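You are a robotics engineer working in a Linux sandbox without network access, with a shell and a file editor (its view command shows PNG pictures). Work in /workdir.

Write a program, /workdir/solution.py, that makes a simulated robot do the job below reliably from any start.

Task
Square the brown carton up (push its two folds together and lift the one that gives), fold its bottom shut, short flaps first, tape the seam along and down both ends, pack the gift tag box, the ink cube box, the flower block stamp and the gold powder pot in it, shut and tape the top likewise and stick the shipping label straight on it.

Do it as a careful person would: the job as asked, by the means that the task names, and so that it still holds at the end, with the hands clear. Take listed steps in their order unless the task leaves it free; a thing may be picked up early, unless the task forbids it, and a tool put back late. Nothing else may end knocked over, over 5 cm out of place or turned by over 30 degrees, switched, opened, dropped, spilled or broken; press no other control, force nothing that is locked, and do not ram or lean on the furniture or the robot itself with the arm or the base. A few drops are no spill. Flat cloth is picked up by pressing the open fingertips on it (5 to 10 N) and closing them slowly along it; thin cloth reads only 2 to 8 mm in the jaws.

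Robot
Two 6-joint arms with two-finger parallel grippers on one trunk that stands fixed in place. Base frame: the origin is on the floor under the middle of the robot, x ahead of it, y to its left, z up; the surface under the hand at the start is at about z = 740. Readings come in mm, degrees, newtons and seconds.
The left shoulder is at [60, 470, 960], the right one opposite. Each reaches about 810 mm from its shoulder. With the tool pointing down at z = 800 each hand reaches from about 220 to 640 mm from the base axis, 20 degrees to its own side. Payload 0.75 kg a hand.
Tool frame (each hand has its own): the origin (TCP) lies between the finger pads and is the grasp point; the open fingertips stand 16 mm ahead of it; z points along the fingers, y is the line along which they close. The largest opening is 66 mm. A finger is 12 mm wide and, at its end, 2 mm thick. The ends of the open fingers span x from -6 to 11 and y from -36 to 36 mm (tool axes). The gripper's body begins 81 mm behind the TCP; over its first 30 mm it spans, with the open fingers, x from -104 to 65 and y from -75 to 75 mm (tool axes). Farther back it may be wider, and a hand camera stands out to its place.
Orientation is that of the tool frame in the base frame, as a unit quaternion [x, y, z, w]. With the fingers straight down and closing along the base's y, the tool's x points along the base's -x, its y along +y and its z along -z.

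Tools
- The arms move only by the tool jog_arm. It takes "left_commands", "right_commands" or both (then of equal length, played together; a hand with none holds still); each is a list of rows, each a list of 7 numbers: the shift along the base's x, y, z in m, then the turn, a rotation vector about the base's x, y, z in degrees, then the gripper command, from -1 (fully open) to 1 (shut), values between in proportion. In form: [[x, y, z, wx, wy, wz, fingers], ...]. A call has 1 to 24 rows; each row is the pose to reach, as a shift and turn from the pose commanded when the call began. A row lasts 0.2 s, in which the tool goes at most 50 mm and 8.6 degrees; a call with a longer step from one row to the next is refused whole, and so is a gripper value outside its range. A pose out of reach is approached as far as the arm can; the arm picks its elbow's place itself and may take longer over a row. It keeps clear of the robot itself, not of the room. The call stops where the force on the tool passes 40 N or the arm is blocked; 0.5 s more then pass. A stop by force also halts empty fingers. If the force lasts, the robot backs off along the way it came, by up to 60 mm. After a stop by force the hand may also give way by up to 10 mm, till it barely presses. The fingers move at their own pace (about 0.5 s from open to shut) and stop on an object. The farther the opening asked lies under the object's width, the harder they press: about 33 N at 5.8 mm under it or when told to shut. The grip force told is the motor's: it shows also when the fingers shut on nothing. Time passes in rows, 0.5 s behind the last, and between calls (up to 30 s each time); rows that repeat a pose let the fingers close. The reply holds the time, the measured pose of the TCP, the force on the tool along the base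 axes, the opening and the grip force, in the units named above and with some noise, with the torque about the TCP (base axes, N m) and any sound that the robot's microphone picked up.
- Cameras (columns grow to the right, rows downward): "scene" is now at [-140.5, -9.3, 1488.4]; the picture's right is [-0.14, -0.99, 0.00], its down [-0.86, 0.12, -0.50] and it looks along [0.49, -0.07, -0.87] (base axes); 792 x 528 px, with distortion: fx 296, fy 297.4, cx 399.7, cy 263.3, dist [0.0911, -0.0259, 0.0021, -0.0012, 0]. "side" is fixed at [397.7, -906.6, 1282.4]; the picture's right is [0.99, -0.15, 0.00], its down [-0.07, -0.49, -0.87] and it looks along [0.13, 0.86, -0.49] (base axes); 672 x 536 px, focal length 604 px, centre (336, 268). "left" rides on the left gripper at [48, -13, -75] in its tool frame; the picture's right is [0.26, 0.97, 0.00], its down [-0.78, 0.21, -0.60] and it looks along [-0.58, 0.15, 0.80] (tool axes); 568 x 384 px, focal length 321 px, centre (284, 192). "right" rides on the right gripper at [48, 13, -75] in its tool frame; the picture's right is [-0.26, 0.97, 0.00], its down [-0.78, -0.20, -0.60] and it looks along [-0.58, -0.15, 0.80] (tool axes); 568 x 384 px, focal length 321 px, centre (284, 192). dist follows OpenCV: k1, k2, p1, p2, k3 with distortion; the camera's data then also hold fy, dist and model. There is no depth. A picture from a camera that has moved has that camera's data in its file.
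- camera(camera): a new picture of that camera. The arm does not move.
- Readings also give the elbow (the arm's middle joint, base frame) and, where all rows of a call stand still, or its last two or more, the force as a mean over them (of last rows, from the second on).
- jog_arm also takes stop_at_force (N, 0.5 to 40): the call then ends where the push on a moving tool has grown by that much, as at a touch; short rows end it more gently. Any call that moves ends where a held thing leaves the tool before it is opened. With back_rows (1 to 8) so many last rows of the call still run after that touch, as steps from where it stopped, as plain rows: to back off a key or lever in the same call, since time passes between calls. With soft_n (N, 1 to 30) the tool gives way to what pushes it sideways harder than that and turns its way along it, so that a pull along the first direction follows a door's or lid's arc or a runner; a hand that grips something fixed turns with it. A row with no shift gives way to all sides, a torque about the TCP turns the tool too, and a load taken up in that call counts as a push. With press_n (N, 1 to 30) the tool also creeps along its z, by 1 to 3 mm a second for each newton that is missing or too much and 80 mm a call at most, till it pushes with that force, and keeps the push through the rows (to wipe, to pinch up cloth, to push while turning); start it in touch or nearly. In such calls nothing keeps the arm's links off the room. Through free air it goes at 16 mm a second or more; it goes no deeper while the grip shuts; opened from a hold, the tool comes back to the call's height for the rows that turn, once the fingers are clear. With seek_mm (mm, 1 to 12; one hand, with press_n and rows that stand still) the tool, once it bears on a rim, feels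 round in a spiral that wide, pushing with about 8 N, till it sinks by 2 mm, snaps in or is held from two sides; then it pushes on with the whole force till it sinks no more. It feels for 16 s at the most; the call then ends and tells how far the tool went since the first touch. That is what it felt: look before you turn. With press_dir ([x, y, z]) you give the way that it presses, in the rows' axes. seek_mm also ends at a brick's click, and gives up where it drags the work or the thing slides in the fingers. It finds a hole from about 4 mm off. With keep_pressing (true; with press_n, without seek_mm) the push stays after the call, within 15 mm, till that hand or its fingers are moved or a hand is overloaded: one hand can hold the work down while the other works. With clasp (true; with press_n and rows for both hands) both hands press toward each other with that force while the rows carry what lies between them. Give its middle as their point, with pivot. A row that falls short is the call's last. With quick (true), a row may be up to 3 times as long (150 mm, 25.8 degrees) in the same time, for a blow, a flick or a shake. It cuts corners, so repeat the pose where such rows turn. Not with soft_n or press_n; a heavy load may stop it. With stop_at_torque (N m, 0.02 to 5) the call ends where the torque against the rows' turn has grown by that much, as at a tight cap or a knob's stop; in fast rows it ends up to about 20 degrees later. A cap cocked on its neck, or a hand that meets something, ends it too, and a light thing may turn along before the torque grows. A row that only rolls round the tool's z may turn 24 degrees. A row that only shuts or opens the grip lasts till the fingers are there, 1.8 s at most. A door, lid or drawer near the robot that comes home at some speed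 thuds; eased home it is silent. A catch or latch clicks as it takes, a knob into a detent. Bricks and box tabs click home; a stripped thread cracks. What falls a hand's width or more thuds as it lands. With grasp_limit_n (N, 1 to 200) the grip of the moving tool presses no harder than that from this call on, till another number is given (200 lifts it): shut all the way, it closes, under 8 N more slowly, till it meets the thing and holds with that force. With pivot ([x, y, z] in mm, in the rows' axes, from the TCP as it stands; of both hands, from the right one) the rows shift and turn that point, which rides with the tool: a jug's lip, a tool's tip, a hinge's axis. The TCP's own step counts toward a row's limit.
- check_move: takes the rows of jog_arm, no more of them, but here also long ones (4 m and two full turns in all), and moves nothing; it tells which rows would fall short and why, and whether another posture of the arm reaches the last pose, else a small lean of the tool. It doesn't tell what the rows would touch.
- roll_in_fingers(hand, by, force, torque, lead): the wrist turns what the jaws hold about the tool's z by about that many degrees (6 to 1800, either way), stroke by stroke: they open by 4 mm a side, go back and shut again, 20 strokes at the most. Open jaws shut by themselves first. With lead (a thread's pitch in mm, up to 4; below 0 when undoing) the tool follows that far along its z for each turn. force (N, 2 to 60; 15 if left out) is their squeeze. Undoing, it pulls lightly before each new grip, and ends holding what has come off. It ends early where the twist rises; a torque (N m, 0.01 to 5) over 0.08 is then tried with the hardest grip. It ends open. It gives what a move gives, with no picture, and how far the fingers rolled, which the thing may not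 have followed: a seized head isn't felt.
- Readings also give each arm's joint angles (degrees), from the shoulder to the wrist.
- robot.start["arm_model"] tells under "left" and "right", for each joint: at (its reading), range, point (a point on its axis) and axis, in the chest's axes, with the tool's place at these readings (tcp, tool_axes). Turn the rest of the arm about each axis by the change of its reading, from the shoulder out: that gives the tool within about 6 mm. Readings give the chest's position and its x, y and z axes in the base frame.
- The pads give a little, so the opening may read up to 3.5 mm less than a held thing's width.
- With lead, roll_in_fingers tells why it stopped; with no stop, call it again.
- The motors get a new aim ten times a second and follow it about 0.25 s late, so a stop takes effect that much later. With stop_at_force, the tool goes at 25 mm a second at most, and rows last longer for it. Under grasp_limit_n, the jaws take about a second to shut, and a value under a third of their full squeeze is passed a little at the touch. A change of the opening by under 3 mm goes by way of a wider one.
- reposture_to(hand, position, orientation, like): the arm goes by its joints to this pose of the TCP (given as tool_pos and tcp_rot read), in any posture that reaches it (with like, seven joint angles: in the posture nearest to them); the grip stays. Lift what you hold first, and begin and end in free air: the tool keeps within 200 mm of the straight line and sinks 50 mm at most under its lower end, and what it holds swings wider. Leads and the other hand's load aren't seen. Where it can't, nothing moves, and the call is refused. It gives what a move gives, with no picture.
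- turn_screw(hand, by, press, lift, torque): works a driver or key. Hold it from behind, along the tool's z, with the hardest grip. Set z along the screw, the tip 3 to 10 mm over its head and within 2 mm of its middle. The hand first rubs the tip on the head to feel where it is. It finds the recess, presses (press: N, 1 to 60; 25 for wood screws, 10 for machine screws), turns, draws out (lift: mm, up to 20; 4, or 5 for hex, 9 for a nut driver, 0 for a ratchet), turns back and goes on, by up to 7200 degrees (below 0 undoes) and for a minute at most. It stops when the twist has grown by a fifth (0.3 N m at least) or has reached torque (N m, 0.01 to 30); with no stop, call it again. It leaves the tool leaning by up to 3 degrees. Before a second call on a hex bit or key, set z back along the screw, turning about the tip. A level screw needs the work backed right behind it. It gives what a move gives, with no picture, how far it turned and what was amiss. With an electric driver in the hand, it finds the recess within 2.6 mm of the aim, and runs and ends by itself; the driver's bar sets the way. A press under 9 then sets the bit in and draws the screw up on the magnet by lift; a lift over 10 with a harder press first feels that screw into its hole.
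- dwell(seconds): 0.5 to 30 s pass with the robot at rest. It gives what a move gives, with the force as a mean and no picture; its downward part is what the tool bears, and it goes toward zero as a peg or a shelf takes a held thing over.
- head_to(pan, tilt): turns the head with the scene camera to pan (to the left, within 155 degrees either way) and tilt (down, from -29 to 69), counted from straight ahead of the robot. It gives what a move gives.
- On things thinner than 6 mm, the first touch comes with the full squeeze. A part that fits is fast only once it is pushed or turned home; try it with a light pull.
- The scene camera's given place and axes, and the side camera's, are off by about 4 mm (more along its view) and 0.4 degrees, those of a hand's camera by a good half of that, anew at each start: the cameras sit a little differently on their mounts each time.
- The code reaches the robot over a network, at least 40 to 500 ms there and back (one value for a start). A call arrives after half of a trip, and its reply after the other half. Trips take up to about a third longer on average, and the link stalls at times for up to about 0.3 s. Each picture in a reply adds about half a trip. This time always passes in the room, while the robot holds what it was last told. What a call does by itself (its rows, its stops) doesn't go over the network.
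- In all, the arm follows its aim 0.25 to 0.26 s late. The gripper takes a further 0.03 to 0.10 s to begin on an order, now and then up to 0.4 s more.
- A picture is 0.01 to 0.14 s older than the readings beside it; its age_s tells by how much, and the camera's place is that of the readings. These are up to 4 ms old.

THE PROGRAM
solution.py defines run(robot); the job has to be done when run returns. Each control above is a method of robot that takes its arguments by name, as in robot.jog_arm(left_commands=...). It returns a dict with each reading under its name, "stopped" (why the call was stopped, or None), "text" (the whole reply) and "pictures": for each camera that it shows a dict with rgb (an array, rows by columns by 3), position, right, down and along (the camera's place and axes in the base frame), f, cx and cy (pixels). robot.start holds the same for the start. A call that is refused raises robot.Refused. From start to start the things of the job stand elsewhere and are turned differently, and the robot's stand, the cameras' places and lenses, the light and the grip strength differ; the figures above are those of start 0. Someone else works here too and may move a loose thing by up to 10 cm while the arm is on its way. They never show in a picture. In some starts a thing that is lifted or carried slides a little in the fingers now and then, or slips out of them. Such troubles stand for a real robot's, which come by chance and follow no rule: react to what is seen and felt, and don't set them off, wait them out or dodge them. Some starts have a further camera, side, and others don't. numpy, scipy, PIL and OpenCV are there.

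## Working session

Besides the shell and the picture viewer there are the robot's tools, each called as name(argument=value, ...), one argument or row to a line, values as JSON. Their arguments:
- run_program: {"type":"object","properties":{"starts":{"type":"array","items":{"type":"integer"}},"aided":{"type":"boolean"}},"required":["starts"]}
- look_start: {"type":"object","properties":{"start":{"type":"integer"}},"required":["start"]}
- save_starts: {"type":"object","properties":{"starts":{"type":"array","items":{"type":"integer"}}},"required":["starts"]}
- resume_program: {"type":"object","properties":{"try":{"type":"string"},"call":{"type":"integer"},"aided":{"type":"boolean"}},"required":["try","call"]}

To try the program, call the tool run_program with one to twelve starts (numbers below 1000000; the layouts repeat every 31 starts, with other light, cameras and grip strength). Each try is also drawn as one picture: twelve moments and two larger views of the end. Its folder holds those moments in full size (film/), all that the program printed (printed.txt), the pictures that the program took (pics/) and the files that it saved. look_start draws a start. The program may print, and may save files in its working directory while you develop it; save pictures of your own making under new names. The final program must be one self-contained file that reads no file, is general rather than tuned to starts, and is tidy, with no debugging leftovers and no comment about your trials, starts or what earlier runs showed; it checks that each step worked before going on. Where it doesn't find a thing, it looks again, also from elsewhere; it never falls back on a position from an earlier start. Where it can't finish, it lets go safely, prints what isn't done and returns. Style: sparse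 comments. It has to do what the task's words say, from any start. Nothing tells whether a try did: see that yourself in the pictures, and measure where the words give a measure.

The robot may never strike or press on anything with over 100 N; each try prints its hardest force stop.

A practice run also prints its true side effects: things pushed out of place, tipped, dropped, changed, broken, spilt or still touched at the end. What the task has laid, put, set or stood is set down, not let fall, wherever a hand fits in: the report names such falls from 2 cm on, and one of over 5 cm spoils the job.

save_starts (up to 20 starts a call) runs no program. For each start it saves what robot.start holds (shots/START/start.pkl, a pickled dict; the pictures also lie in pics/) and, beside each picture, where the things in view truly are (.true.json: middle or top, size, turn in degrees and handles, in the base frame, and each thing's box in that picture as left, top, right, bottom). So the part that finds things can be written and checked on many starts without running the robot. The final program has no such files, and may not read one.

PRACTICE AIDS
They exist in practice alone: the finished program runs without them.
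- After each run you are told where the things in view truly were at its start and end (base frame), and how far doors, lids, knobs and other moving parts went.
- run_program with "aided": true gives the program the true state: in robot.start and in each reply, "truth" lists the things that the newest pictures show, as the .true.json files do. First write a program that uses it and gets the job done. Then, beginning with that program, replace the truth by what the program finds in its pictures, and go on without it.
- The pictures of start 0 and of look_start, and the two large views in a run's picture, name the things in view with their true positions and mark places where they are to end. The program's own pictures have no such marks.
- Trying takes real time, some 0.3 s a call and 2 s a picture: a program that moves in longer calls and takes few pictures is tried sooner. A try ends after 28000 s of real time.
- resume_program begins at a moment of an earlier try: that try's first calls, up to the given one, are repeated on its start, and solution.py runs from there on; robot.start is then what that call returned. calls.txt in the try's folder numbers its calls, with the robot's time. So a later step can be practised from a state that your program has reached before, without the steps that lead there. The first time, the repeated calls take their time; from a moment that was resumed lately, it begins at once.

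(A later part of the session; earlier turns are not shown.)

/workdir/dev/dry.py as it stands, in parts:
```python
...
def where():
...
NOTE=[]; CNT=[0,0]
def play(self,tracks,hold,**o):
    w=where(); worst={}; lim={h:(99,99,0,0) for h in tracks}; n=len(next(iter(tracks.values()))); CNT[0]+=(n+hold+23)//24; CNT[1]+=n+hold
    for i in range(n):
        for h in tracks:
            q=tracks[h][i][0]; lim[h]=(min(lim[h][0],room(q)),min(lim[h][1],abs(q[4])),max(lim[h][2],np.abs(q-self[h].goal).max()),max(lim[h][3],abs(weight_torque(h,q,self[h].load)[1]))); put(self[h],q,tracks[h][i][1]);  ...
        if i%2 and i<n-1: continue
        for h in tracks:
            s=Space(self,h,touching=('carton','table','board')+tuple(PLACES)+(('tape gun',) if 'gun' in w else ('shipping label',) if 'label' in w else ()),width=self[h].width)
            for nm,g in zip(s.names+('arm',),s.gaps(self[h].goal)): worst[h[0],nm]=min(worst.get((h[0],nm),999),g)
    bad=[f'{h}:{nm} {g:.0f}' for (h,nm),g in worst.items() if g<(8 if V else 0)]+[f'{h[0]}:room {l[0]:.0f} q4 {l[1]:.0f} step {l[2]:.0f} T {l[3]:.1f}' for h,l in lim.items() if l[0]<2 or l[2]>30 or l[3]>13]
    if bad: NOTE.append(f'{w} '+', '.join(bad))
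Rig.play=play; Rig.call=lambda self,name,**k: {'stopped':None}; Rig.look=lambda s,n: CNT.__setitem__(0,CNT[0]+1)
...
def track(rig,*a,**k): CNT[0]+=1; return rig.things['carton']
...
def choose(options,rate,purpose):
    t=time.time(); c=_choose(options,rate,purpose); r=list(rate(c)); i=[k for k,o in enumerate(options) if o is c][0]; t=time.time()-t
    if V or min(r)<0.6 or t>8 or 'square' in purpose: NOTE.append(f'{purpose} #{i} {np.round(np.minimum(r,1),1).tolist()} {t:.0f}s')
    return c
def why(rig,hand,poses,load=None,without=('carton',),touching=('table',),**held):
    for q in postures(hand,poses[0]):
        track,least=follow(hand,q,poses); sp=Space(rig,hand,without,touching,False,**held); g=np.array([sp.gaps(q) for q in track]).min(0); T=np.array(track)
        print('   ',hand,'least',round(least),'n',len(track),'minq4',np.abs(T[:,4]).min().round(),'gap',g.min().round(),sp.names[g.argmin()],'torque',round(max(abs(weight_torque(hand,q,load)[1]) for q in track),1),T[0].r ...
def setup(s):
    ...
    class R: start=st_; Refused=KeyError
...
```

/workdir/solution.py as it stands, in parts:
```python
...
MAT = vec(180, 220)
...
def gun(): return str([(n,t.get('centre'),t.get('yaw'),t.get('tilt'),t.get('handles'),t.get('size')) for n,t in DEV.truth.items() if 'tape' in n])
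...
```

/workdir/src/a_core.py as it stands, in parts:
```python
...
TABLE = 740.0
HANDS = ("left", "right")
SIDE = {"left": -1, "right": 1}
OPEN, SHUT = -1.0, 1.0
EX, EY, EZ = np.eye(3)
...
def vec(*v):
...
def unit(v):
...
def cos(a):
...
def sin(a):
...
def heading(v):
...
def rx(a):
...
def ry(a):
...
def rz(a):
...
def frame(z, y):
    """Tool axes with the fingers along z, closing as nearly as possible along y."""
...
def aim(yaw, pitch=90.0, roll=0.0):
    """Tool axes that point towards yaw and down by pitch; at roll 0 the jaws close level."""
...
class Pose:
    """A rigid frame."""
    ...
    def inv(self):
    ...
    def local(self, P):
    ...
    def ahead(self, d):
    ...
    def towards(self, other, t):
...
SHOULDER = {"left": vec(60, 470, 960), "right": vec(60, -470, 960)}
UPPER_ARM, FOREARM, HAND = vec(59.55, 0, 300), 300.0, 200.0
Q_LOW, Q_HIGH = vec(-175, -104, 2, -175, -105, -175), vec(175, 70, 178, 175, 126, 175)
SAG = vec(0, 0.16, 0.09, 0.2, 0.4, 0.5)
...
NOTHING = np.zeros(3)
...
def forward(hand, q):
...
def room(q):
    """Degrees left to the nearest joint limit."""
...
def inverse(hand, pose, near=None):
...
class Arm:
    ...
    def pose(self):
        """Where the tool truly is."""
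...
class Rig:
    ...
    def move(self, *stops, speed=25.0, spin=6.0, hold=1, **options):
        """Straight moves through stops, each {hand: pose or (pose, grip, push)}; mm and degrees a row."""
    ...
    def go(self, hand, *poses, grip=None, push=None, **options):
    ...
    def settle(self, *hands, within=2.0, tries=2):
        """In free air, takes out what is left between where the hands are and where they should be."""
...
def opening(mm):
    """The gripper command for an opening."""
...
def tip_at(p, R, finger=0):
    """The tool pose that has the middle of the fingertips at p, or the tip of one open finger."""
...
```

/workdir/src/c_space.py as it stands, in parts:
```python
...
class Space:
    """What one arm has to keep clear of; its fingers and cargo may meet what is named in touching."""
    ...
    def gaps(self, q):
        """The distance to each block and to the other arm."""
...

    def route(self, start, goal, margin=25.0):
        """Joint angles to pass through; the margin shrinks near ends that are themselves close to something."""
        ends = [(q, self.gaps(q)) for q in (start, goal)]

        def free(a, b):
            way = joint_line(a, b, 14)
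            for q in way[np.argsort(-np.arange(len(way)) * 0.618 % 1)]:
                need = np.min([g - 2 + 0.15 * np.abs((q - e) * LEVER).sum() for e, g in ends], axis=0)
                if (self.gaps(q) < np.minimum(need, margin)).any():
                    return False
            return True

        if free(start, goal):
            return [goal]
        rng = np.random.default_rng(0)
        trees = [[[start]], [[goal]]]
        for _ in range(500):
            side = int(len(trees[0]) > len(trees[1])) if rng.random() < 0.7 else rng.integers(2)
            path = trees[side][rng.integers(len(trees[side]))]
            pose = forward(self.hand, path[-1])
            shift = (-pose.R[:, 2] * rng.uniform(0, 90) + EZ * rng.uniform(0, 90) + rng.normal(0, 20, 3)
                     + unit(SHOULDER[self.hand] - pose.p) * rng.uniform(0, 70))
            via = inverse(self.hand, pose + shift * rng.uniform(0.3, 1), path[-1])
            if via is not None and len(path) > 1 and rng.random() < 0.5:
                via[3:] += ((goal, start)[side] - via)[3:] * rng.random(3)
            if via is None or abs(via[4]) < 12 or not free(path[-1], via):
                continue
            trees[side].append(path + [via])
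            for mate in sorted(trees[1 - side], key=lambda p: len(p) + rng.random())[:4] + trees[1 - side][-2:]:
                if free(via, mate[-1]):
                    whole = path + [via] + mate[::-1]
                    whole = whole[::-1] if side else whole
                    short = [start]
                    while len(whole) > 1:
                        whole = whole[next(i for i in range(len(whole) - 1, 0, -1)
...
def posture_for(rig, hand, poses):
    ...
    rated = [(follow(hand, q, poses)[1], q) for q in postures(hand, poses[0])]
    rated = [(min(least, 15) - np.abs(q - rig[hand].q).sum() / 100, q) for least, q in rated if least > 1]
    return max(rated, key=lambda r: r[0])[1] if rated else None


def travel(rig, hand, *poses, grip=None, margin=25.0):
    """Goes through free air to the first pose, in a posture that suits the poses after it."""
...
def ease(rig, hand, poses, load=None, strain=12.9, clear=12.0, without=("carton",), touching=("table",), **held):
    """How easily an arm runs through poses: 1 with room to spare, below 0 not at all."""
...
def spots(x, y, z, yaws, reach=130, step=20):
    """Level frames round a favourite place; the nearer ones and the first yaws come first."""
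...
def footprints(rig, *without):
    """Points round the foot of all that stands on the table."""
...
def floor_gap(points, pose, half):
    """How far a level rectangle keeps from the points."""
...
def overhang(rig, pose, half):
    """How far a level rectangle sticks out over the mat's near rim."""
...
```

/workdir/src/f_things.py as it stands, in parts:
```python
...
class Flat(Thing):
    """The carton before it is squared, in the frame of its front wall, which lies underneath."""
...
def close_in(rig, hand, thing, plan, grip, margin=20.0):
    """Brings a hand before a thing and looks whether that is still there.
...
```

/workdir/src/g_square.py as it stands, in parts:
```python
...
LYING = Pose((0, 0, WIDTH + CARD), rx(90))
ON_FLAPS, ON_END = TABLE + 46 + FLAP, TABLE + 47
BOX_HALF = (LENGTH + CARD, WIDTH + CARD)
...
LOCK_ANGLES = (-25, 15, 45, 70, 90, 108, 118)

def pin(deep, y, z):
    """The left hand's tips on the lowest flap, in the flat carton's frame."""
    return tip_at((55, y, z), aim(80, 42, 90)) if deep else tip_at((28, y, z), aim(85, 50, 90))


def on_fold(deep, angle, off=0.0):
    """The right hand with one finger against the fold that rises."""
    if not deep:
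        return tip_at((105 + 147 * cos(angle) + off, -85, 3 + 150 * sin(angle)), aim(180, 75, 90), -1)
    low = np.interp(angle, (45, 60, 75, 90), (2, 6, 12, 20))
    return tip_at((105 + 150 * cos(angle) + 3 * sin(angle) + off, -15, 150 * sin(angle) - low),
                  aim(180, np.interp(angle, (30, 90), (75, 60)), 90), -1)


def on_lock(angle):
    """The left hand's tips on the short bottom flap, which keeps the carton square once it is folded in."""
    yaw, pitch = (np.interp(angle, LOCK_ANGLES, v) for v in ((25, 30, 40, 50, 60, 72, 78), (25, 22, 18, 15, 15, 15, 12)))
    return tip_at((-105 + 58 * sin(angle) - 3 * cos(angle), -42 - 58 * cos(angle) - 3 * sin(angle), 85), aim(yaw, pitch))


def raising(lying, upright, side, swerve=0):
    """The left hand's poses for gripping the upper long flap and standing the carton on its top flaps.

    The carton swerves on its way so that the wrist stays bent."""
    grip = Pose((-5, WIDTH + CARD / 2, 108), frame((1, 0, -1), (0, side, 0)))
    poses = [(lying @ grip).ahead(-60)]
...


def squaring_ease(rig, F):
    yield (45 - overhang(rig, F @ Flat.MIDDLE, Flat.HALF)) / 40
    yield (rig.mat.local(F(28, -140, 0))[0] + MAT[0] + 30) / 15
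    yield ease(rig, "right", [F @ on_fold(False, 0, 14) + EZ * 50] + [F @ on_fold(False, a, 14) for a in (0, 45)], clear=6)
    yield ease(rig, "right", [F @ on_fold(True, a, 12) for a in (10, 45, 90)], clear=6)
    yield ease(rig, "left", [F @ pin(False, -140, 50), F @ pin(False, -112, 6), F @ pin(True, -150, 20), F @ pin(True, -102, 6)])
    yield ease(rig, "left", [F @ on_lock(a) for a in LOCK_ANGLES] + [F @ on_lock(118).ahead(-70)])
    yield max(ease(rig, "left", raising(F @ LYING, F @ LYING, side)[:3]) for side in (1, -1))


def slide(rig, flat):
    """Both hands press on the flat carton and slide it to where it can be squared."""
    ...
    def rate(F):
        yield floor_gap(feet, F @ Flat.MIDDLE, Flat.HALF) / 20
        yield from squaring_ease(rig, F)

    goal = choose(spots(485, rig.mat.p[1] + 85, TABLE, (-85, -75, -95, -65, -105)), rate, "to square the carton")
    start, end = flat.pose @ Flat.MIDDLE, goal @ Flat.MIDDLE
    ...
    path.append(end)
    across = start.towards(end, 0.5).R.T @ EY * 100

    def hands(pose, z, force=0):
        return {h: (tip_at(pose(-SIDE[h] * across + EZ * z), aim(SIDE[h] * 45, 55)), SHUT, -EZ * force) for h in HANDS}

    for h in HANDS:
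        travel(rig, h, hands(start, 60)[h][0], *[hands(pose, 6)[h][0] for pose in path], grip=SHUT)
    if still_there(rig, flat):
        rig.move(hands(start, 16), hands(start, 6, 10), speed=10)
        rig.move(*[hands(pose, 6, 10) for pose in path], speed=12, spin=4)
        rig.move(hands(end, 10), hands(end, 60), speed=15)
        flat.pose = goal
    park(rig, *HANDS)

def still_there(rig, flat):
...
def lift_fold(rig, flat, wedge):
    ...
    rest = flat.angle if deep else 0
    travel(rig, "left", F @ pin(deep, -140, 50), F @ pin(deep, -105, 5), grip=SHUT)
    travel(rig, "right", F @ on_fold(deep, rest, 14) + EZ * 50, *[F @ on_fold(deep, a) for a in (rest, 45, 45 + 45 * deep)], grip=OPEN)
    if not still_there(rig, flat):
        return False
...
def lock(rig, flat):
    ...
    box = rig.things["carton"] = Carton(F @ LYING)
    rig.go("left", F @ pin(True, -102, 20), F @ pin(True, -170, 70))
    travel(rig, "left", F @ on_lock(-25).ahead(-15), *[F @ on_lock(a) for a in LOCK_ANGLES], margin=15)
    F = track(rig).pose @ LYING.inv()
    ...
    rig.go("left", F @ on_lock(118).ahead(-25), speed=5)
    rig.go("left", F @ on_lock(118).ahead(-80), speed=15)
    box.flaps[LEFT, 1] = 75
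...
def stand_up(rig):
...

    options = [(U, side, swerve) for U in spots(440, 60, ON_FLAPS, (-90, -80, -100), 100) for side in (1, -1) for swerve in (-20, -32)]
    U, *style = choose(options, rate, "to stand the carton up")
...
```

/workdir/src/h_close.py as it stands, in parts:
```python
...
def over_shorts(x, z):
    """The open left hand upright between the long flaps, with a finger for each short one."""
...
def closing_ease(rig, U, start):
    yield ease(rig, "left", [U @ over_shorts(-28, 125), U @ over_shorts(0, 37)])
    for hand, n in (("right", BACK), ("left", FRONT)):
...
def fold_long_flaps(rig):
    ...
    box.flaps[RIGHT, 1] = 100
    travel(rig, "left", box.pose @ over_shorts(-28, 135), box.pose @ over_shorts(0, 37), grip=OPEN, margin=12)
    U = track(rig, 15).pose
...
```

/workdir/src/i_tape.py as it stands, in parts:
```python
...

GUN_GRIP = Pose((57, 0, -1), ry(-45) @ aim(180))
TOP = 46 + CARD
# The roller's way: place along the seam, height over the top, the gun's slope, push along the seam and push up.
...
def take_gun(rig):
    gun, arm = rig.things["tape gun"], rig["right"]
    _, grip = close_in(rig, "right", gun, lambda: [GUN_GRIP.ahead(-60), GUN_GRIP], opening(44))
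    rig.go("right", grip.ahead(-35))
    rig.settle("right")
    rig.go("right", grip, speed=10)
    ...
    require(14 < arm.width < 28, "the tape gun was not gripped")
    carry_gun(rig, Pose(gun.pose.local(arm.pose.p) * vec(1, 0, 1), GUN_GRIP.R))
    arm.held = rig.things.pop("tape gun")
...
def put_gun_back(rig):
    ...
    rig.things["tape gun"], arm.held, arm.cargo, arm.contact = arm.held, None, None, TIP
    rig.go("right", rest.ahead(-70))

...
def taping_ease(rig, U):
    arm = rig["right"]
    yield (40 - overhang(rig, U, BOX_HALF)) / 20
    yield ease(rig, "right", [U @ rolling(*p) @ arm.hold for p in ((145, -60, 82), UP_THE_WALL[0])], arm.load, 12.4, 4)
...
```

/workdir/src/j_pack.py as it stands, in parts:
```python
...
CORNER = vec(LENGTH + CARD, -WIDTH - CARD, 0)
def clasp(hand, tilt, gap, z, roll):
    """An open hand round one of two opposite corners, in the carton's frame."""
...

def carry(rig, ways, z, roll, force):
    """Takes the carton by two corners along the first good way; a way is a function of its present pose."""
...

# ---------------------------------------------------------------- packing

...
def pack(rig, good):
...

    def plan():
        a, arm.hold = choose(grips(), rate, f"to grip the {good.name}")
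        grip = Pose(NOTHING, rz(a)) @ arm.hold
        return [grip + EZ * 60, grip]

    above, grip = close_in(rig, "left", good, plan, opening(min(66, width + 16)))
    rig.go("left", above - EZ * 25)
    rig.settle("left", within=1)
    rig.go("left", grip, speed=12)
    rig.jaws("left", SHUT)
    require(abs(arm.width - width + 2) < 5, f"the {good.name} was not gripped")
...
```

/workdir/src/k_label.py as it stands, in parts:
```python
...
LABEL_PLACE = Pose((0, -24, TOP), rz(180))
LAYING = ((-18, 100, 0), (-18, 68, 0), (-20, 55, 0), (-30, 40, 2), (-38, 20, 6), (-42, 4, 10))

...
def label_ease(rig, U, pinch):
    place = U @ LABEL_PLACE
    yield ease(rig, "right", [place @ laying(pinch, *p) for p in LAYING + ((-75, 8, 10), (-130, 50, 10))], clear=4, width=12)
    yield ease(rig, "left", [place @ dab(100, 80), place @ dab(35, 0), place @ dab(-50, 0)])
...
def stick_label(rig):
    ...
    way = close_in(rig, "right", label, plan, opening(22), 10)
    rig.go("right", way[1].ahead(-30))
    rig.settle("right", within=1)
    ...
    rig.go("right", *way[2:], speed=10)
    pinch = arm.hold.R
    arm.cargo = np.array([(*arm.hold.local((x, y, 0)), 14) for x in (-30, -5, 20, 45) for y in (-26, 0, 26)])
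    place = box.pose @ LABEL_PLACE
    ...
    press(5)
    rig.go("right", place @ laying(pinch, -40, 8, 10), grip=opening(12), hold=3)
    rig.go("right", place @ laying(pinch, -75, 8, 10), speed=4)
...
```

```bash
cd /workdir; python3 - <<'E'
s=open('/workdir/src/a_core.py').read()
s=s.replace("vec(-175, -104, 2, -175, -105, -175)","vec(-175, -104, 18, -175, -105, -175)")
open('/workdir/src/a_core.py','w').write(s)
s=open('/workdir/src/g_square.py').read()
a=s.index("def pin("); b=s.index("def on_lock")
s=s[:a]+'''def pin(deep, y, z):
    """The left hand's tips on the lowest flap, in the flat carton's frame."""
    return tip_at((55, y, z), aim(66, 42, 90)) if deep else tip_at((28, y, z), aim(75, 50, 90))


def on_fold(deep, angle, off=0.0):
    """The right hand with one finger against the fold that rises."""
    if not deep:
        return tip_at((105 + 147 * cos(angle) + off, -85, 3 + 150 * sin(angle)),
                      aim(180, np.interp(angle, (10, 45), (75, 62)), 90), -1)
    low = np.interp(angle, (45, 60, 75, 90), (2, 6, 12, 20))
    return tip_at((105 + 150 * cos(angle) + 3 * sin(angle) + off, -25, 150 * sin(angle) - low),
                  aim(180, np.interp(angle, (20, 90), (75, 45)), 90), -1)


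def pinning(F, deep):
    return [F @ pin(deep, y, z) for y, z in ((-138, 50), (-138, 8), (-102 if deep else -112, 5))]


def lifting(F, deep, rest):
    start = F @ on_fold(deep, rest, 12)
    return [start + EZ * 50, start] + [F @ on_fold(deep, a) for a in np.linspace(rest, 90 if deep else 45, 6)]


'''+s[b:]
a=s.index("def squaring_ease"); b=s.index("def slide")
s=s[:a]+'''def squaring_ease(rig, F):
    yield (rig.mat.local(F(28, -140, 0))[0] + MAT[0] + 30) / 15
    for deep in (True, False):
        yield ease(rig, "left", pinning(F, deep), clear=8)
        yield ease(rig, "right", lifting(F, deep, 14 * deep), clear=6)
    yield ease(rig, "left", locking(F))
    yield max(ease(rig, "left", raising(F @ LYING, F @ LYING, side)[:3]) for side in (1, -1))


'''+s[b:]
s=s.replace('''def raising(''','''def locking(F):
    return [F @ on_lock(-25).ahead(-15)] + [F @ on_lock(a) for a in LOCK_ANGLES] + [F @ on_lock(118).ahead(-70)]


def raising(''')
s=s.replace('''    def hands(pose, z, force=0):
        return {h: (tip_at(pose(-SIDE[h] * across + EZ * z), aim(SIDE[h] * 45, 55)), SHUT, -EZ * force) for h in HANDS}

    for h in HANDS:
        travel(rig, h, hands(start, 60)[h][0], *[hands(pose, 6)[h][0] for pose in path], grip=SHUT)
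    if still_there(rig, flat):
        rig.move(hands(start, 16), hands(start, 6, 10), speed=10)
        rig.move(*[hands(pose, 6, 10) for pose in path], speed=12, spin=4)
        rig.move(hands(end, 10), hands(end, 60), speed=15)
        flat.pose = goal
''','''    levels = [start + EZ * 55] + path + [end + EZ * 55]
    ways = {}
    for h in HANDS:
        options = [[tip_at(pose(-SIDE[h] * across + EZ * 6), aim(SIDE[h] * 50, pitch)) for pose in levels] for pitch in (70, 85, 55, 42)]
        ways[h] = choose(options, lambda poses: [ease(rig, h, poses)], "to slide the carton")
        travel(rig, h, *ways[h], grip=SHUT)
    if still_there(rig, flat):
        rig.move({h: ways[h][1] + EZ * 12 for h in HANDS})
        rig.move(*[{h: (ways[h][i], None, -EZ * 10) for h in HANDS} for i in range(1, len(levels) - 1)], speed=9)
        rig.move({h: ways[h][-2] + EZ * 4 for h in HANDS}, {h: ways[h][-1] for h in HANDS}, speed=15)
        flat.pose = goal
''')
s=s.replace("across = start.towards(end, 0.5).R.T @ EY * 100\n\n","across = start.towards(end, 0.5).R.T @ EY * 100\n")
s=s.replace('''        yield floor_gap(feet, F @ Flat.MIDDLE, Flat.HALF) / 20
''','''        yield (floor_gap(feet, F @ Flat.MIDDLE, Flat.HALF) + 5) / 20
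''')
s=s.replace("spots(485, rig.mat.p[1] + 85, TABLE, (-85, -75, -95, -65, -105))","spots(490, rig.mat.p[1] + 105, TABLE, (-90, -98, -82, -106, -74), 90, 12)")
s=s.replace('''    travel(rig, "left", F @ pin(deep, -140, 50), F @ pin(deep, -105, 5), grip=SHUT)
    travel(rig, "right", F @ on_fold(deep, rest, 14) + EZ * 50, *[F @ on_fold(deep, a) for a in (rest, 45, 45 + 45 * deep)], grip=OPEN)
''','''    travel(rig, "left", *pinning(F, deep), grip=SHUT)
    travel(rig, "right", *lifting(F, deep, rest), grip=OPEN)
''')
s=s.replace('''travel(rig, "left", F @ on_lock(-25).ahead(-15), *[F @ on_lock(a) for a in LOCK_ANGLES], margin=15)''','''travel(rig, "left", *locking(F), margin=15)''')
s=s.replace('F @ on_lock(118).ahead(-80)','F @ on_lock(118).ahead(-70)').replace('F @ pin(True, -170, 70)','F @ pin(True, -140, 55)')
s=s.replace("for swerve in (-20, -32)","for swerve in (-20, -35, 20)")
open('/workdir/src/g_square.py','w').write(s)
s=open('/workdir/src/h_close.py').read()
s=s.replace("box.pose @ over_shorts(-28, 135)","box.pose @ over_shorts(-28, 132)").replace("[U @ over_shorts(-28, 125), U @ over_shorts(0, 37)]","[U @ over_shorts(-28, 132), U @ over_shorts(0, 37)]")
open('/workdir/src/h_close.py','w').write(s)
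s=open('/workdir/dev/dry.py').read()
s=s.replace(" or 'square' in purpose","")
s=s.replace("    if bad: NOTE","    if not V: bad=[b for b in bad if 'carton' not in b and not ('arm' in b and 'label' in w)]\n    if bad: NOTE")
open('/workdir/dev/dry.py','w').write(s)
E
N=4 python3 dev/dry.py
```

```text
0 mat [500. -36.] F [510.  61.] -95 [79, 589] 2s
1 mat [496. -28.] F [486.  75.] -84 [80, 614] 2s
    lift_fold:1541 r:tape gun -2
2 mat [556. -32.] F [491.  62.] -102 [90, 679] 1s
3 mat [408.  16.] F [453.  85.] -179 [93, 729] 2s
4 mat [456. -28.] F [511.2  86.3] -104 [78, 585] 2s
5 mat [400.  64.] F [414. 180.] -122 [92, 732] 6s
    lift_fold:1541 r:tape gun -0
6 mat [452. 112.] F [440. 225.] -90 [48, 349] 3s
    FAILED stand it up: no free way for the left arm ['stand_up:1604', 'travel:873', 'route:826']
7 mat [508. -32.] F [506.2  83.3] -109 [78, 585] 2s
8 mat [444. 116.] F [437. 188.] -83 [48, 347] 2s
    FAILED stand it up: no free way for the left arm ['stand_up:1604', 'travel:873', 'route:826']
9 mat [444.  12.] F [403.6 114.9] -75 [92, 710] 2s
10 mat [400.   8.] F [373.1  81.1] -85 [92, 725] 3s
    lift_fold:1549 r:tape gun -1
11 mat [452.  20.] F [452. 138.] -91 [92, 717] 2s
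12 mat [396.  16.] F [353. 133.] -103 [94, 743] 2s
13 mat [448.  12.] F [451. 120.] -88 [89, 685] 1s
fake gun
14 mat [500. 116.] F [461. 254.] -74 [49, 354] 3s
    to slide the carton #2 [0.1] 0s
    slide:1518 r:room 1 q4 21 step 5 T 12.0
    FAILED stand it up: no free way for the left arm ['stand_up:1604', 'travel:873', 'route:826']
15 mat [500.  24.] F [468. 118.] -86 [36, 246] 2s
    FAILED stand it up: no free way for the left arm ['stand_up:1604', 'travel:873', 'route:826']
16 mat [500.  12.] F [503. 143.] -108 [80, 602] 2s
17 mat [396.  60.] F [351. 160.] -79 [91, 703] 2s
18 mat [512. -40.] F [476.  60.] -84 [80, 620] 3s
    lift_fold:1541 r:tape gun -3
    lift_fold:1545 r:tape gun -3
19 mat [460. 116.] F [506.1 222.9] -101 [90, 699] 4s
20 mat [496.  68.] F [496. 186.] -115 [77, 576] 1s
21 mat [448. 112.] F [400. 215.] -108 [48, 359] 3s
    FAILED stand it up: no free way for the left arm ['stand_up:1604', 'travel:873', 'route:826']
22 mat [448.  12.] F [440. 125.] -90 [92, 706] 2s
23 mat [396.  68.] F [427. 197.] -90 [48, 346] 1s
    FAILED stand it up: no free way for the left arm ['stand_up:1604', 'travel:873', 'route:826']
24 mat [496. -32.] F [476.  99.] -102 [90, 677] 2s
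25 mat [448.  64.] F [386. 119.] -25 [91, 717] 2s
    lift_fold:1541 r:tape gun -2
26 mat [400. -24.] F [312.5  56.9] -16 [91, 711] 2s
27 mat [512. 120.] F [447. 225.] -81 [48, 348] 2s
    FAILED stand it up: no free way for the left arm ['stand_up:1604', 'travel:873', 'route:826']
28 mat [452.  64.] F [443. 176.] -101 [90, 704] 2s
29 mat [500. -36.] F [487.  61.] -85 [80, 616] 2s
30 mat [440. 116.] F [550. 157.] 178 [51, 372] 2s
    to slide the carton #2 [0.3] 0s
    FAILED stand it up: no free way for the left arm ['stand_up:1604', 'travel:873', 'route:826']
```

```bash
cd /workdir; cat > /tmp/t2.py <<'E'
import sys; sys.argv=['x','99']
exec(open('/workdir/dev/dry.py').read().split("for s in starts:")[0])
_route=Space.route
def route(self,a,b,m=25.):
    t=time.time()
    try: r=_route(self,a,b,m)
    except Failed:
        for q in (a,b): g=self.gaps(q); print(q.round(),[( (self.names+('arm',))[i],round(g[i])) for i in np.argsort(g)[:3]])
        raise
    return r
Space.route=route
for s in (6,15,23):
    rig=setup(s)
    try:
        for n,st_ in STEPS[1:4]: st_(rig)
    except Failed as e: print(e)
E
python3 /tmp/t2.py
```

```text
[ 36.  31. 151.  16. -80.   1.] [('carton', 24), ('carton', 26), ('room', 34)]
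[ 13.  29. 156. 139.  94. -93.] [('carton', 35), ('room', 47), ('room', 47)]
no free way for the left arm
[ 67.  33. 133.  62. -71. -12.] [('room', 19), ('carton', 24), ('carton', 26)]
[ 61.  29. 148.  20. -87. -91.] [('room', 27), ('carton', 34), ('carton', 70)]
no free way for the left arm
[ 43.  31. 147.  23. -76.  -1.] [('carton', 24), ('carton', 26), ('room', 34)]
[ 23.  29. 154. -31. -92. -91.] [('carton', 34), ('room', 34), ('room', 53)]
no free way for the left arm
```

```bash
cd /workdir; python3 - <<'E'
s=open('/workdir/src/c_space.py').read()
a=s.index("        if free(start, goal):"); b=s.index("            trees[side].append(path + [via])")
s=s[:a]+'''        if free(start, goal):
            return [goal]
        rng = np.random.default_rng(0)
        trees = [[[start]], [[goal]]]
        for attempt in range(1500):
            if attempt % 300 == 299:
                margin = max(margin * 0.7, 8)
            side = int(len(trees[0]) > len(trees[1])) if rng.random() < 0.7 else rng.integers(2)
            path = trees[side][rng.integers(len(trees[side]))]
            via = self.detour(path[-1], (goal, start)[side], rng)
            if via is None or abs(via[4]) < 12 or room(via) < 3 or not free(path[-1], via):
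                continue
'''+s[b:]
s=s.replace('''    def route(self, start''','''    def detour(self, q, other, rng):
        """Random joint angles near q: with the hand drawn back and up, or some joints on their way to other."""
        if rng.random() < 0.4:
            return q + ((other - q) * rng.random(6) + rng.normal(vec(0, -12, -8, 0, 0, 0), 14)) * rng.uniform(0.2, 1)
        pose = forward(self.hand, q)
        shift = (-pose.R[:, 2] * rng.uniform(0, 90) + EZ * rng.uniform(0, 90) + rng.normal(0, 20, 3)
                 + unit(SHOULDER[self.hand] - pose.p) * rng.uniform(0, 70))
        via = inverse(self.hand, pose + shift * rng.uniform(0.3, 1), q)
        if via is not None and rng.random() < 0.4:
            via[3:] += (other - via)[3:] * rng.random(3)
        return via

    def route(self, start''')
s=s.replace("np.abs(q - rig[hand].q).sum() / 100","np.abs(q - rig[hand].q).sum() / 50")
open('/workdir/src/c_space.py','w').write(s)
s=open('/workdir/dev/dry.py').read()
s=s.replace("def why(","""_route=Space.route
def route(self,a,b,m=25.):
    t=time.time()
    try: r=_route(self,a,b,m)
    except Failed:
        for q in (a,b): g=self.gaps(q); NOTE.append(str((q.round(),[( (self.names+('arm',))[i],round(g[i])) for i in np.argsort(g)[:3]])))
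        raise
    if time.time()-t>2: NOTE.append(f'{where()} route {time.time()-t:.0f}s {len(r)}')
    return r
Space.route=route
def why(""")
open('/workdir/dev/dry.py','w').write(s)
E
(python3 dev/dry.py $(seq 0 15) > /tmp/d0.txt &  python3 dev/dry.py $(seq 16 30) > /tmp/d1.txt; wait); cat /tmp/d0.txt /tmp/d1.txt | cut -c1-200
```

```text
0 mat [500. -36.] F [510.  61.] -95 [338, 2840] 19s
    to move the carton #1 [0.9, 1.0, 1.0, 1.0, 1.0, 1.0, 1.0, 1.0, 0.1] 7s
    carry:1924 r:shipping label -2
    to move the carton #0 [1.0, 1.0, 1.0, 0.6, 0.4] 4s
1 mat [496. -28.] F [486.  75.] -84 [349, 2951] 13s
    lift_fold:1550 r:tape gun -2
    to move the carton #0 [1.0, 1.0, 1.0, 0.6, 0.6] 4s
2 mat [556. -32.] F [491.  62.] -102 [98, 733] 2s
    FAILED bring it to taping: there is no room to tape the carton ['bring_to_taping:1829', 'choose:32', 'choose:924']
3 mat [408.  16.] F [453.  85.] -179 [372, 3128] 11s
    take_gun:1780 r:room -10
    put_gun_back:1802 r:room -13
    take_gun:1780 r:room -10
    put_gun_back:1802 r:room -13
    to move the carton #0 [1.0, 1.0, 1.0, 0.6, 0.2] 4s
4 mat [456. -28.] F [511.2  86.3] -104 [349, 2933] 20s
    to move the carton #1 [1.0, 1.0, 1.0, 1.0, 1.0, 1.0, 1.0, 1.0, 0.1] 9s
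    carry:1924 r:shipping label -1
    to move the carton #0 [1.0, 1.0, 1.0, 0.6, 0.4] 4s
5 mat [400.  64.] F [414. 180.] -122 [341, 2873] 18s
    lift_fold:1550 r:tape gun -0
    put_gun_back:1802 r:room -3
    put_gun_back:1802 r:room -3
    to move the carton #0 [0.9, 1.0, 1.0, 0.6, 0.2] 3s
    FAILED stick the label on: there is no room to take the label ['stick_label:2094', 'close_in:1409', 'plan:2091']
6 mat [452. 112.] F [440. 225.] -90 [368, 3130] 14s
    to move the carton #81 [1.0, 1.0, 1.0, 1.0, 1.0, 1.0, 1.0, 1.0, 0.6] 5s
    to move the carton #8 [0.3, 1.0, 1.0, 1.0, 0.2] 2s
7 mat [508. -32.] F [506.2  83.3] -109 [347, 2903] 20s
    to grip the flower block stamp #14 [1.0, 0.6] 0s
    to grip the gold powder pot #63 [0.9, 0.5] 0s
    to move the carton #0 [1.0, 1.0, 1.0, 0.6, 0.3] 5s
8 mat [444. 116.] F [437. 188.] -83 [368, 3114] 12s
    put_gun_back:1802 r:room -4
    to move the carton #81 [0.8, 1.0, 1.0, 1.0, 1.0, 1.0, 1.0, 1.0, 0.6] 4s
    to grip the ink cube box #14 [0.4, 1.0] 0s
    put_gun_back:1802 r:room -4
    to move the carton #34 [0.3, 1.0, 1.0, 1.0, 0.2] 2s
9 mat [444.  12.] F [403.6 114.9] -75 [365, 3022] 20s
    to move the carton #3 [1.0, 1.0, 1.0, 1.0, 1.0, 1.0, 1.0, 1.0, 0.6] 9s
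    to move the carton #0 [1.0, 1.0, 1.0, 0.6, 0.2] 5s
10 mat [400.   8.] F [373.1  81.1] -85 [341, 2846] 11s
    lift_fold:1558 r:tape gun -1
    take_gun:1780 r:room -13
    put_gun_back:1802 r:room -15
    take_gun:1780 r:room -13
    put_gun_back:1802 r:room -15
    to move the carton #0 [1.0, 1.0, 1.0, 0.6, 0.2] 4s
    FAILED stick the label on: there is no room to take the label ['stick_label:2094', 'close_in:1409', 'plan:2091']
11 mat [452.  20.] F [452. 138.] -91 [367, 3040] 22s
    to move the carton #1 [1.0, 1.0, 1.0, 1.0, 1.0, 1.0, 1.0, 1.0, 0.2] 11s
    carry:1924 r:shipping label -0
    to move the carton #0 [1.0, 1.0, 1.0, 0.6, 0.2] 4s
12 mat [396.  16.] F [353. 133.] -103 [334, 2803] 11s
    take_gun:1780 r:room -15
    put_gun_back:1802 r:room -16
    take_gun:1780 r:room -15
    put_gun_back:1802 r:room -16
    to move the carton #0 [1.0, 1.0, 1.0, 0.6, 0.2] 4s
    FAILED stick the label on: there is no room to take the label ['stick_label:2094', 'close_in:1409', 'plan:2091']
13 mat [448.  12.] F [451. 120.] -88 [367, 3064] 19s
    take_gun:1780 r:room -11
    put_gun_back:1802 r:room -14
    to move the carton #1 [1.0, 1.0, 1.0, 1.0, 1.0, 1.0, 1.0, 1.0, 0.2] 10s
    take_gun:1780 r:room -11
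    put_gun_back:1802 r:room -14
    to move the carton #0 [1.0, 1.0, 1.0, 0.6, 0.2] 4s
fake gun
14 mat [500. 116.] F [461. 254.] -74 [147, 1218] 13s
    to slide the carton #2 [0.1] 0s
    slide:1527 r:room 1 q4 21 step 5 T 12.0
    FAILED turn the carton over: there is no room to move the carton ['turn_over:1956', 'carry:1922', 'choose:32']
15 mat [500.  24.] F [468. 118.] -86 [356, 2938] 13s
    to move the carton #0 [1.0, 1.0, 1.0, 0.6, 0.5] 4s
16 mat [500.  12.] F [503. 143.] -108 [354, 2939] 22s
    to move the carton #3 [1.0, 1.0, 1.0, 1.0, 1.0, 1.0, 1.0, 1.0, 0.6] 10s
    to move the carton #0 [1.0, 1.0, 1.0, 0.6, 0.4] 4s
17 mat [396.  60.] F [351. 160.] -79 [366, 3041] 14s
    take_gun:1780 r:room -20
    take_gun:1781 r:room -3
    put_gun_back:1802 r:room -17
    take_gun:1780 r:room -20
    take_gun:1781 r:room -3
    put_gun_back:1802 r:room -17
    to move the carton #0 [0.8, 1.0, 1.0, 0.6, 0.2] 3s
18 mat [512. -40.] F [476.  60.] -84 [349, 2904] 19s
    lift_fold:1550 r:tape gun -3
    lift_fold:1554 r:tape gun -3
    to move the carton #3 [1.0, 1.0, 1.0, 1.0, 1.0, 1.0, 1.0, 1.0, 0.5] 6s
    to move the carton #0 [1.0, 1.0, 1.0, 0.6, 0.3] 4s
19 mat [460. 116.] F [506.1 222.9] -101 [377, 3190] 13s
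    to move the carton #81 [0.7, 1.0, 1.0, 1.0, 1.0, 1.0, 1.0, 1.0, 0.6] 4s
    to move the carton #19 [0.6, 1.0, 1.0, 0.8, 0.2] 2s
20 mat [496.  68.] F [496. 186.] -115 [355, 2994] 22s
    to move the carton #1 [1.0, 1.0, 0.9, 1.0, 1.0, 1.0, 1.0, 1.0, 0.1] 12s
    carry:1930 r:room 1 q4 73 step 1 T 11.6
    to move the carton #0 [1.0, 1.0, 1.0, 0.6, 0.3] 4s
21 mat [448. 112.] F [400. 215.] -108 [325, 2779] 15s
    to move the carton #17 [0.3, 1.0, 0.5, 1.0, 1.0, 1.0, 1.0, 1.0, 0.2] 7s
    FAILED bring it to labelling: there is no room to move the carton ['bring_to_labelling:2073', 'carry:1922', 'choose:32']
22 mat [448.  12.] F [440. 125.] -90 [147, 1197] 15s
    FAILED turn the carton over: there is no room to move the carton ['turn_over:1956', 'carry:1922', 'choose:32']
23 mat [396.  68.] F [427. 197.] -90 [337, 2834] 13s
    take_gun:1780 r:room -14
    put_gun_back:1802 r:room -15
    take_gun:1780 r:room -14
    put_gun_back:1802 r:room -15
    to move the carton #0 [0.4, 1.0, 1.0, 0.6, 0.2] 3s
    FAILED stick the label on: there is no room to take the label ['stick_label:2094', 'close_in:1409', 'plan:2091']
24 mat [496. -32.] F [476.  99.] -102 [362, 2995] 14s
    to move the carton #1 [1.0, 1.0, 1.0, 0.9, 0.6] 5s
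25 mat [448.  64.] F [386. 119.] -25 [368, 3090] 13s
    lift_fold:1550 r:tape gun -2
    take_gun:1780 r:room -0
    put_gun_back:1802 r:room -5
    take_gun:1780 r:room -0
    put_gun_back:1802 r:room -5
    to move the carton #0 [0.8, 1.0, 1.0, 0.6, 0.2] 3s
26 mat [400. -24.] F [312.5  56.9] -16 [367, 3097] 12s
    take_gun:1780 r:room -18
    take_gun:1781 r:room -0
    put_gun_back:1802 r:room -17
    carry:1924 r:room -2
    take_gun:1780 r:room -18
    take_gun:1781 r:room -0
    put_gun_back:1802 r:room -17
    to move the carton #0 [1.0, 1.0, 1.0, 0.6, 0.2] 5s
    carry:1924 r:room -2
27 mat [512. 120.] F [447. 225.] -81 [145, 1212] 11s
    FAILED turn the carton over: there is no room to move the carton ['turn_over:1956', 'carry:1922', 'choose:32']
28 mat [452.  64.] F [443. 176.] -101 [369, 3093] 18s
    to move the carton #3 [1.0, 1.0, 1.0, 1.0, 1.0, 1.0, 1.0, 1.0, 0.5] 8s
    to move the carton #0 [1.0, 1.0, 1.0, 0.6, 0.2] 3s
29 mat [500. -36.] F [487.  61.] -85 [126, 1026] 10s
    FAILED turn the carton over: there is no room to move the carton ['turn_over:1956', 'carry:1922', 'choose:32']
30 mat [440. 116.] F [550. 157.] 178 [372, 3104] 14s
    to slide the carton #2 [0.3] 0s
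    to move the carton #1 [0.3, 1.0, 1.0, 0.9, 0.2] 3s
```

```bash
cd /workdir; python3 - <<'E'
s=open('/workdir/src/g_square.py').read()
s=s.replace("R.T @ EY * 100","R.T @ EY * 140")
open('/workdir/src/g_square.py','w').write(s)

s=open('/workdir/src/i_tape.py').read()
s=s.replace("GUN_GRIP = Pose((57, 0, -1), ry(-45) @ aim(180))\n","")
s=s.replace('''    _, grip = close_in(rig, "right", gun, lambda: [GUN_GRIP.ahead(-60), GUN_GRIP], opening(44))
    rig.go("right", grip.ahead(-35))
''','''
    def plan():
        options = [Pose((57, 0, -1), ry(-lean) @ aim(180)) for lean in (45, 40, 35, 30)]
        arm.hold = choose(options, lambda hold: [ease(rig, "right", [gun.pose @ hold + EZ * 60, gun.pose @ hold], clear=5,
                                                      without=(gun.name,), width=44)], "to take the tape gun")
        return [arm.hold + EZ * 60, arm.hold]

    _, grip = close_in(rig, "right", gun, plan, opening(44))
    rig.go("right", grip + EZ * 38)
''')
s=s.replace("vec(1, 0, 1), GUN_GRIP.R))","vec(1, 0, 1), arm.hold.R))")
s=s.replace('rig.go("right", rest.ahead(-70))','rig.go("right", rest + EZ * 70)')
s=s.replace("yield (40 - overhang(rig, U, BOX_HALF)) / 20","yield (115 - overhang(rig, U, BOX_HALF)) / 70")
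open('/workdir/src/i_tape.py','w').write(s)

s=open('/workdir/src/j_pack.py').read()
a=s.index("def carry("); b=s.index("# ---------------------------------------------------------------- packing")
s=s[:a]+'''def carry(rig, ends, route, rate_end, z, roll):
    """Takes the carton by two corners to the first good one of ends.

    route(start, end, tilt) gives the carton's poses, each with the hands' tilt."""
    box, feet = rig.things["carton"], footprints(rig)

    def poses(hand, way):
        apart = [pose @ clasp(hand, tilt, 42, z, roll) for pose, tilt in (way[0], way[-1])]
        return apart[:1] + [pose @ clasp(hand, tilt, 0, z, roll) for pose, tilt in way] + apart[1:]

    def rate(option):
        yield (floor_gap(feet, option[0], BOX_HALF) + 5) / 35
        for h in HANDS:
            yield ease(rig, h, poses(h, route(box.pose, tilt, *option)), strain=13.4, clear=6)
        yield from rate_end(option[0])

    tilt = choose((32, 40, 48, 56), lambda tilt: (ease(rig, h, poses(h, [(box.pose, tilt)]), strain=13.4) for h in HANDS),
                  "to clasp the carton")
    option = choose(ends, rate, "to move the carton")
    for h in HANDS:
        travel(rig, h, *poses(h, route(box.pose, tilt, *option)), grip=OPEN)
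    way = route(track(rig).pose, tilt, *option)
    rig.move({h: box.pose @ clasp(h, tilt, 14, z, roll) for h in HANDS}, speed=10)
    rig.settle(*HANDS)
    stops = [{h: (pose @ clasp(h, tilt, 0, z, roll), None, -SIDE[h] * 11 * pose.R @ unit(CORNER)) for h in HANDS}
             for pose, tilt in way]
    rig.move(stops[0], speed=4)
    rig.move(*stops[1:-1], speed=12)
    rig.move(stops[-1], speed=6)
    rig.move({h: poses(h, way)[-1] for h in HANDS}, speed=8)
    box.pose = option[0]


def turn_over(rig):
    """Turns the carton about its diagonal and sets it on its taped bottom."""
    box, axle = rig.things["carton"], Pose(-EZ * 16, rz(heading(CORNER)))

    def route(start, tilt, end, sense):
        down, high = end @ Pose(NOTHING, rx(180)), Pose((430, end.p[1] - 20, 925), rz(-75))
        return ([(start, tilt), (start + EZ * 30, tilt - 5)]
                + [(high @ Pose(NOTHING, rx(sense * a)) @ axle.inv(), 15 * cos(a)) for a in range(0, 181, 15)]
                + [(down + EZ * 25, -30), (down + EZ * 2, -34)])

    ends = [(U, sense) for U in spots(425, 35, ON_END, (-100, -90, -110), 100) for sense in (1, -1)]
    carry(rig, ends, route, lambda U: closing_ease(rig, U, -50), -16, 180)
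    box.flaps = {(n, end): 0 if end > 0 else 90 for n, end in box.flaps}
    track(rig, 9)


'''+s[b:]
s=s.replace("route(start, end, tilt) gives","route(start, tilt, *end) gives")
open('/workdir/src/j_pack.py','w').write(s)

s=open('/workdir/src/k_label.py').read()
a=s.index("LAYING ="); b=s.index("    rig.go(\"right\", way[1].ahead(-30))")
s=s[:a]+'''LAYING = ((-18, 100, 20), (-18, 68, 20), (-20, 55, 20), (-30, 40, 22), (-38, 20, 26), (-42, 4, 30))


def peeling(yaw, pitch):
    """The right hand's poses in the label's frame: before its free end, on it, and drawing it off."""
    grip = tip_at((-42, 0, -1), aim(yaw, pitch, 90))
    return [grip - rz(yaw) @ EX * 32, grip] + [grip + shift for shift in ((-8, 0, 12), (-25, 0, 35), (-40, 0, 70), (-45, 0, 115))]


def laying(yaw, s, z, tilt):
    """The right hand with the label's end at s and z in the frame of the label's place."""
    return tip_at((s, 0, z), ry(tilt) @ aim(yaw, 0, 90))


def dab(s, z):
    return tip_at((s, 0, z), aim(180, 55))


def label_pinch(rig):
    label = rig.things["shipping label"]
    options = [(yaw, pitch) for pitch in (20, 27, 34) for yaw in (0, -15, 15, -30, 30)] + [(-45, 27), (45, 27), (-45, 36), (0, 45)]
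    return choose(options, lambda pinch: [ease(rig, "right", [label.pose @ pose for pose in peeling(*pinch)], clear=4,
                                               touching=(label.name,), width=22)], "to take the label")


def bring_to_labelling(rig):
    yaw, _ = label_pinch(rig)

    def route(start, tilt, end):
        return [(start, tilt)] + [(start.towards(end, t) + EZ * 4, tilt) for t in (0, 0.33, 0.66, 1)] + [(end, tilt)]

    def rate(U):
        place = U @ LABEL_PLACE
        yield ease(rig, "right", [place @ laying(yaw, *p) for p in LAYING + ((-120, 50, 30),)], clear=4, width=12)
        yield ease(rig, "left", [place @ dab(100, 80), place @ dab(35, 0), place @ dab(-50, 0)])

    carry(rig, [(U,) for U in spots(430, 10, ON_END, (-80, -70, -90), 100)], route, rate, 12, 0)
    track(rig)


def stick_label(rig):
    box, label, arm = rig.things["carton"], rig.things["shipping label"], rig["right"]
    way = close_in(rig, "right", label, lambda: peeling(*label_pinch(rig)), opening(22), 10)
    pinch = heading(label.pose.R.T @ way[1].R[:, 2])
'''+s[b:]
s=s.replace('rig.go("right", way[1].ahead(-30))','rig.go("right", way[0])')
s=s.replace('''    pinch = arm.hold.R
    arm.cargo = np.array([(*arm.hold.local((x, y, 0)), 14) for x''','''    arm.cargo = np.array([(*laying(pinch, -42, 0, 0).local((x, y, 0)), 14) for x''')
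s=s.replace("-40, 8, 10)","-40, 8, 30)").replace("-75, 8, 10)","-75, 8, 30)").replace("-130, 50, 10)","-120, 50, 30)")
open('/workdir/src/k_label.py','w').write(s)
E
(python3 dev/dry.py $(seq 0 15) > /tmp/d0.txt &  python3 dev/dry.py $(seq 16 30) > /tmp/d1.txt; wait); cat /tmp/d0.txt /tmp/d1.txt | cut -c1-200 | grep -v "tape gun -"
```

```text
0 mat [500. -36.] F [510.  61.] -95 [335, 2783] 6s
1 mat [496. -28.] F [486.  75.] -84 [346, 2915] 7s
2 mat [556. -32.] F [491.  62.] -102 [345, 2849] 8s
3 mat [408.  16.] F [453.  85.] -179 [366, 3045] 9s
    to slide the carton #0 [0.6] 0s
    to clasp the carton #3 [1.0, 0.5] 0s
4 mat [456. -28.] F [511.2  86.3] -104 [346, 2878] 7s
5 mat [400.  64.] F [414. 180.] -122 [372, 3081] 12s
    to clasp the carton #3 [1.0, 0.5] 0s
6 mat [452. 112.] F [440. 225.] -90 [367, 3098] 14s
    to clasp the carton #1 [1.0, 0.3] 0s
    to move the carton #5 [0.3, 1.0, 0.3, 1.0, 1.0] 1s
7 mat [508. -32.] F [506.2  83.3] -109 [344, 2848] 7s
    to grip the flower block stamp #14 [1.0, 0.6] 0s
    to grip the gold powder pot #63 [0.9, 0.5] 0s
8 mat [444. 116.] F [437. 188.] -83 [369, 3105] 12s
    to slide the carton #1 [0.4] 0s
    to grip the ink cube box #14 [0.4, 1.0] 0s
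    to clasp the carton #3 [1.0, 0.5] 0s
9 mat [444.  12.] F [403.6 114.9] -75 [364, 2977] 7s
10 mat [400.   8.] F [373.1  81.1] -85 [369, 3043] 10s
    to slide the carton #1 [0.4] 0s
    to clasp the carton #3 [1.0, 0.6] 0s
11 mat [452.  20.] F [452. 138.] -91 [364, 2980] 7s
12 mat [396.  16.] F [353. 133.] -103 [362, 3006] 9s
    to take the label #16 [0.2] 0s
    to clasp the carton #3 [1.0, 0.5] 0s
    to take the label #16 [0.2] 0s
    stick_label:2096 r:room -7
13 mat [448.  12.] F [451. 120.] -88 [364, 3003] 8s
    to clasp the carton #3 [1.0, 0.5] 0s
fake gun
14 mat [500. 116.] F [461. 254.] -74 [151, 1228] 4s
    FAILED turn the carton over: there is no room to clasp the carton ['turn_over:1958', 'carry:1930', 'choose:32']
15 mat [500.  24.] F [468. 118.] -86 [352, 2915] 7s
16 mat [500.  12.] F [503. 143.] -108 [352, 2917] 7s
17 mat [396.  60.] F [351. 160.] -79 [362, 2993] 6s
18 mat [512. -40.] F [476.  60.] -84 [347, 2876] 8s
19 mat [460. 116.] F [506.1 222.9] -101 [376, 3140] 14s
    to clasp the carton #1 [1.0, 0.3] 0s
    to move the carton #19 [0.6, 1.0, 0.3, 1.0, 1.0] 1s
20 mat [496.  68.] F [496. 186.] -115 [351, 2923] 8s
    to clasp the carton #3 [1.0, 0.5] 0s
21 mat [448. 112.] F [400. 215.] -108 [366, 3057] 15s
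    to slide the carton #0 [0.4] 0s
    to clasp the carton #0 [1.0, 0.3] 0s
    to move the carton #3 [0.3, 1.0, 0.3, 1.0, 0.4, 1.0, 1.0, 1.0, 1.0] 5s
    to clasp the carton #1 [1.0, 0.2] 0s
    to move the carton #8 [0.3, 1.0, 0.2, 1.0, 1.0] 1s
22 mat [448.  12.] F [440. 125.] -90 [363, 2994] 7s
23 mat [396.  68.] F [427. 197.] -90 [366, 3038] 8s
    to take the label #17 [0.2] 0s
    to take the label #17 [0.2] 0s
    stick_label:2090 r:room -2
    stick_label:2092 r:room -2
24 mat [496. -32.] F [476.  99.] -102 [356, 2921] 9s
    to clasp the carton #3 [1.0, 0.5] 0s
25 mat [448.  64.] F [386. 119.] -25 [369, 3068] 8s
    to clasp the carton #3 [1.0, 0.5] 0s
26 mat [400. -24.] F [312.5  56.9] -16 [361, 3021] 7s
27 mat [512. 120.] F [447. 225.] -81 [148, 1226] 4s
    FAILED turn the carton over: there is no room to clasp the carton ['turn_over:1958', 'carry:1930', 'choose:32']
28 mat [452.  64.] F [443. 176.] -101 [368, 3065] 8s
    to clasp the carton #3 [1.0, 0.6] 0s
29 mat [500. -36.] F [487.  61.] -85 [335, 2799] 7s
30 mat [440. 116.] F [550. 157.] 178 [371, 3115] 14s
    to slide the carton #2 [0.3] 0s
    to clasp the carton #3 [1.0, 0.5] 0s
```

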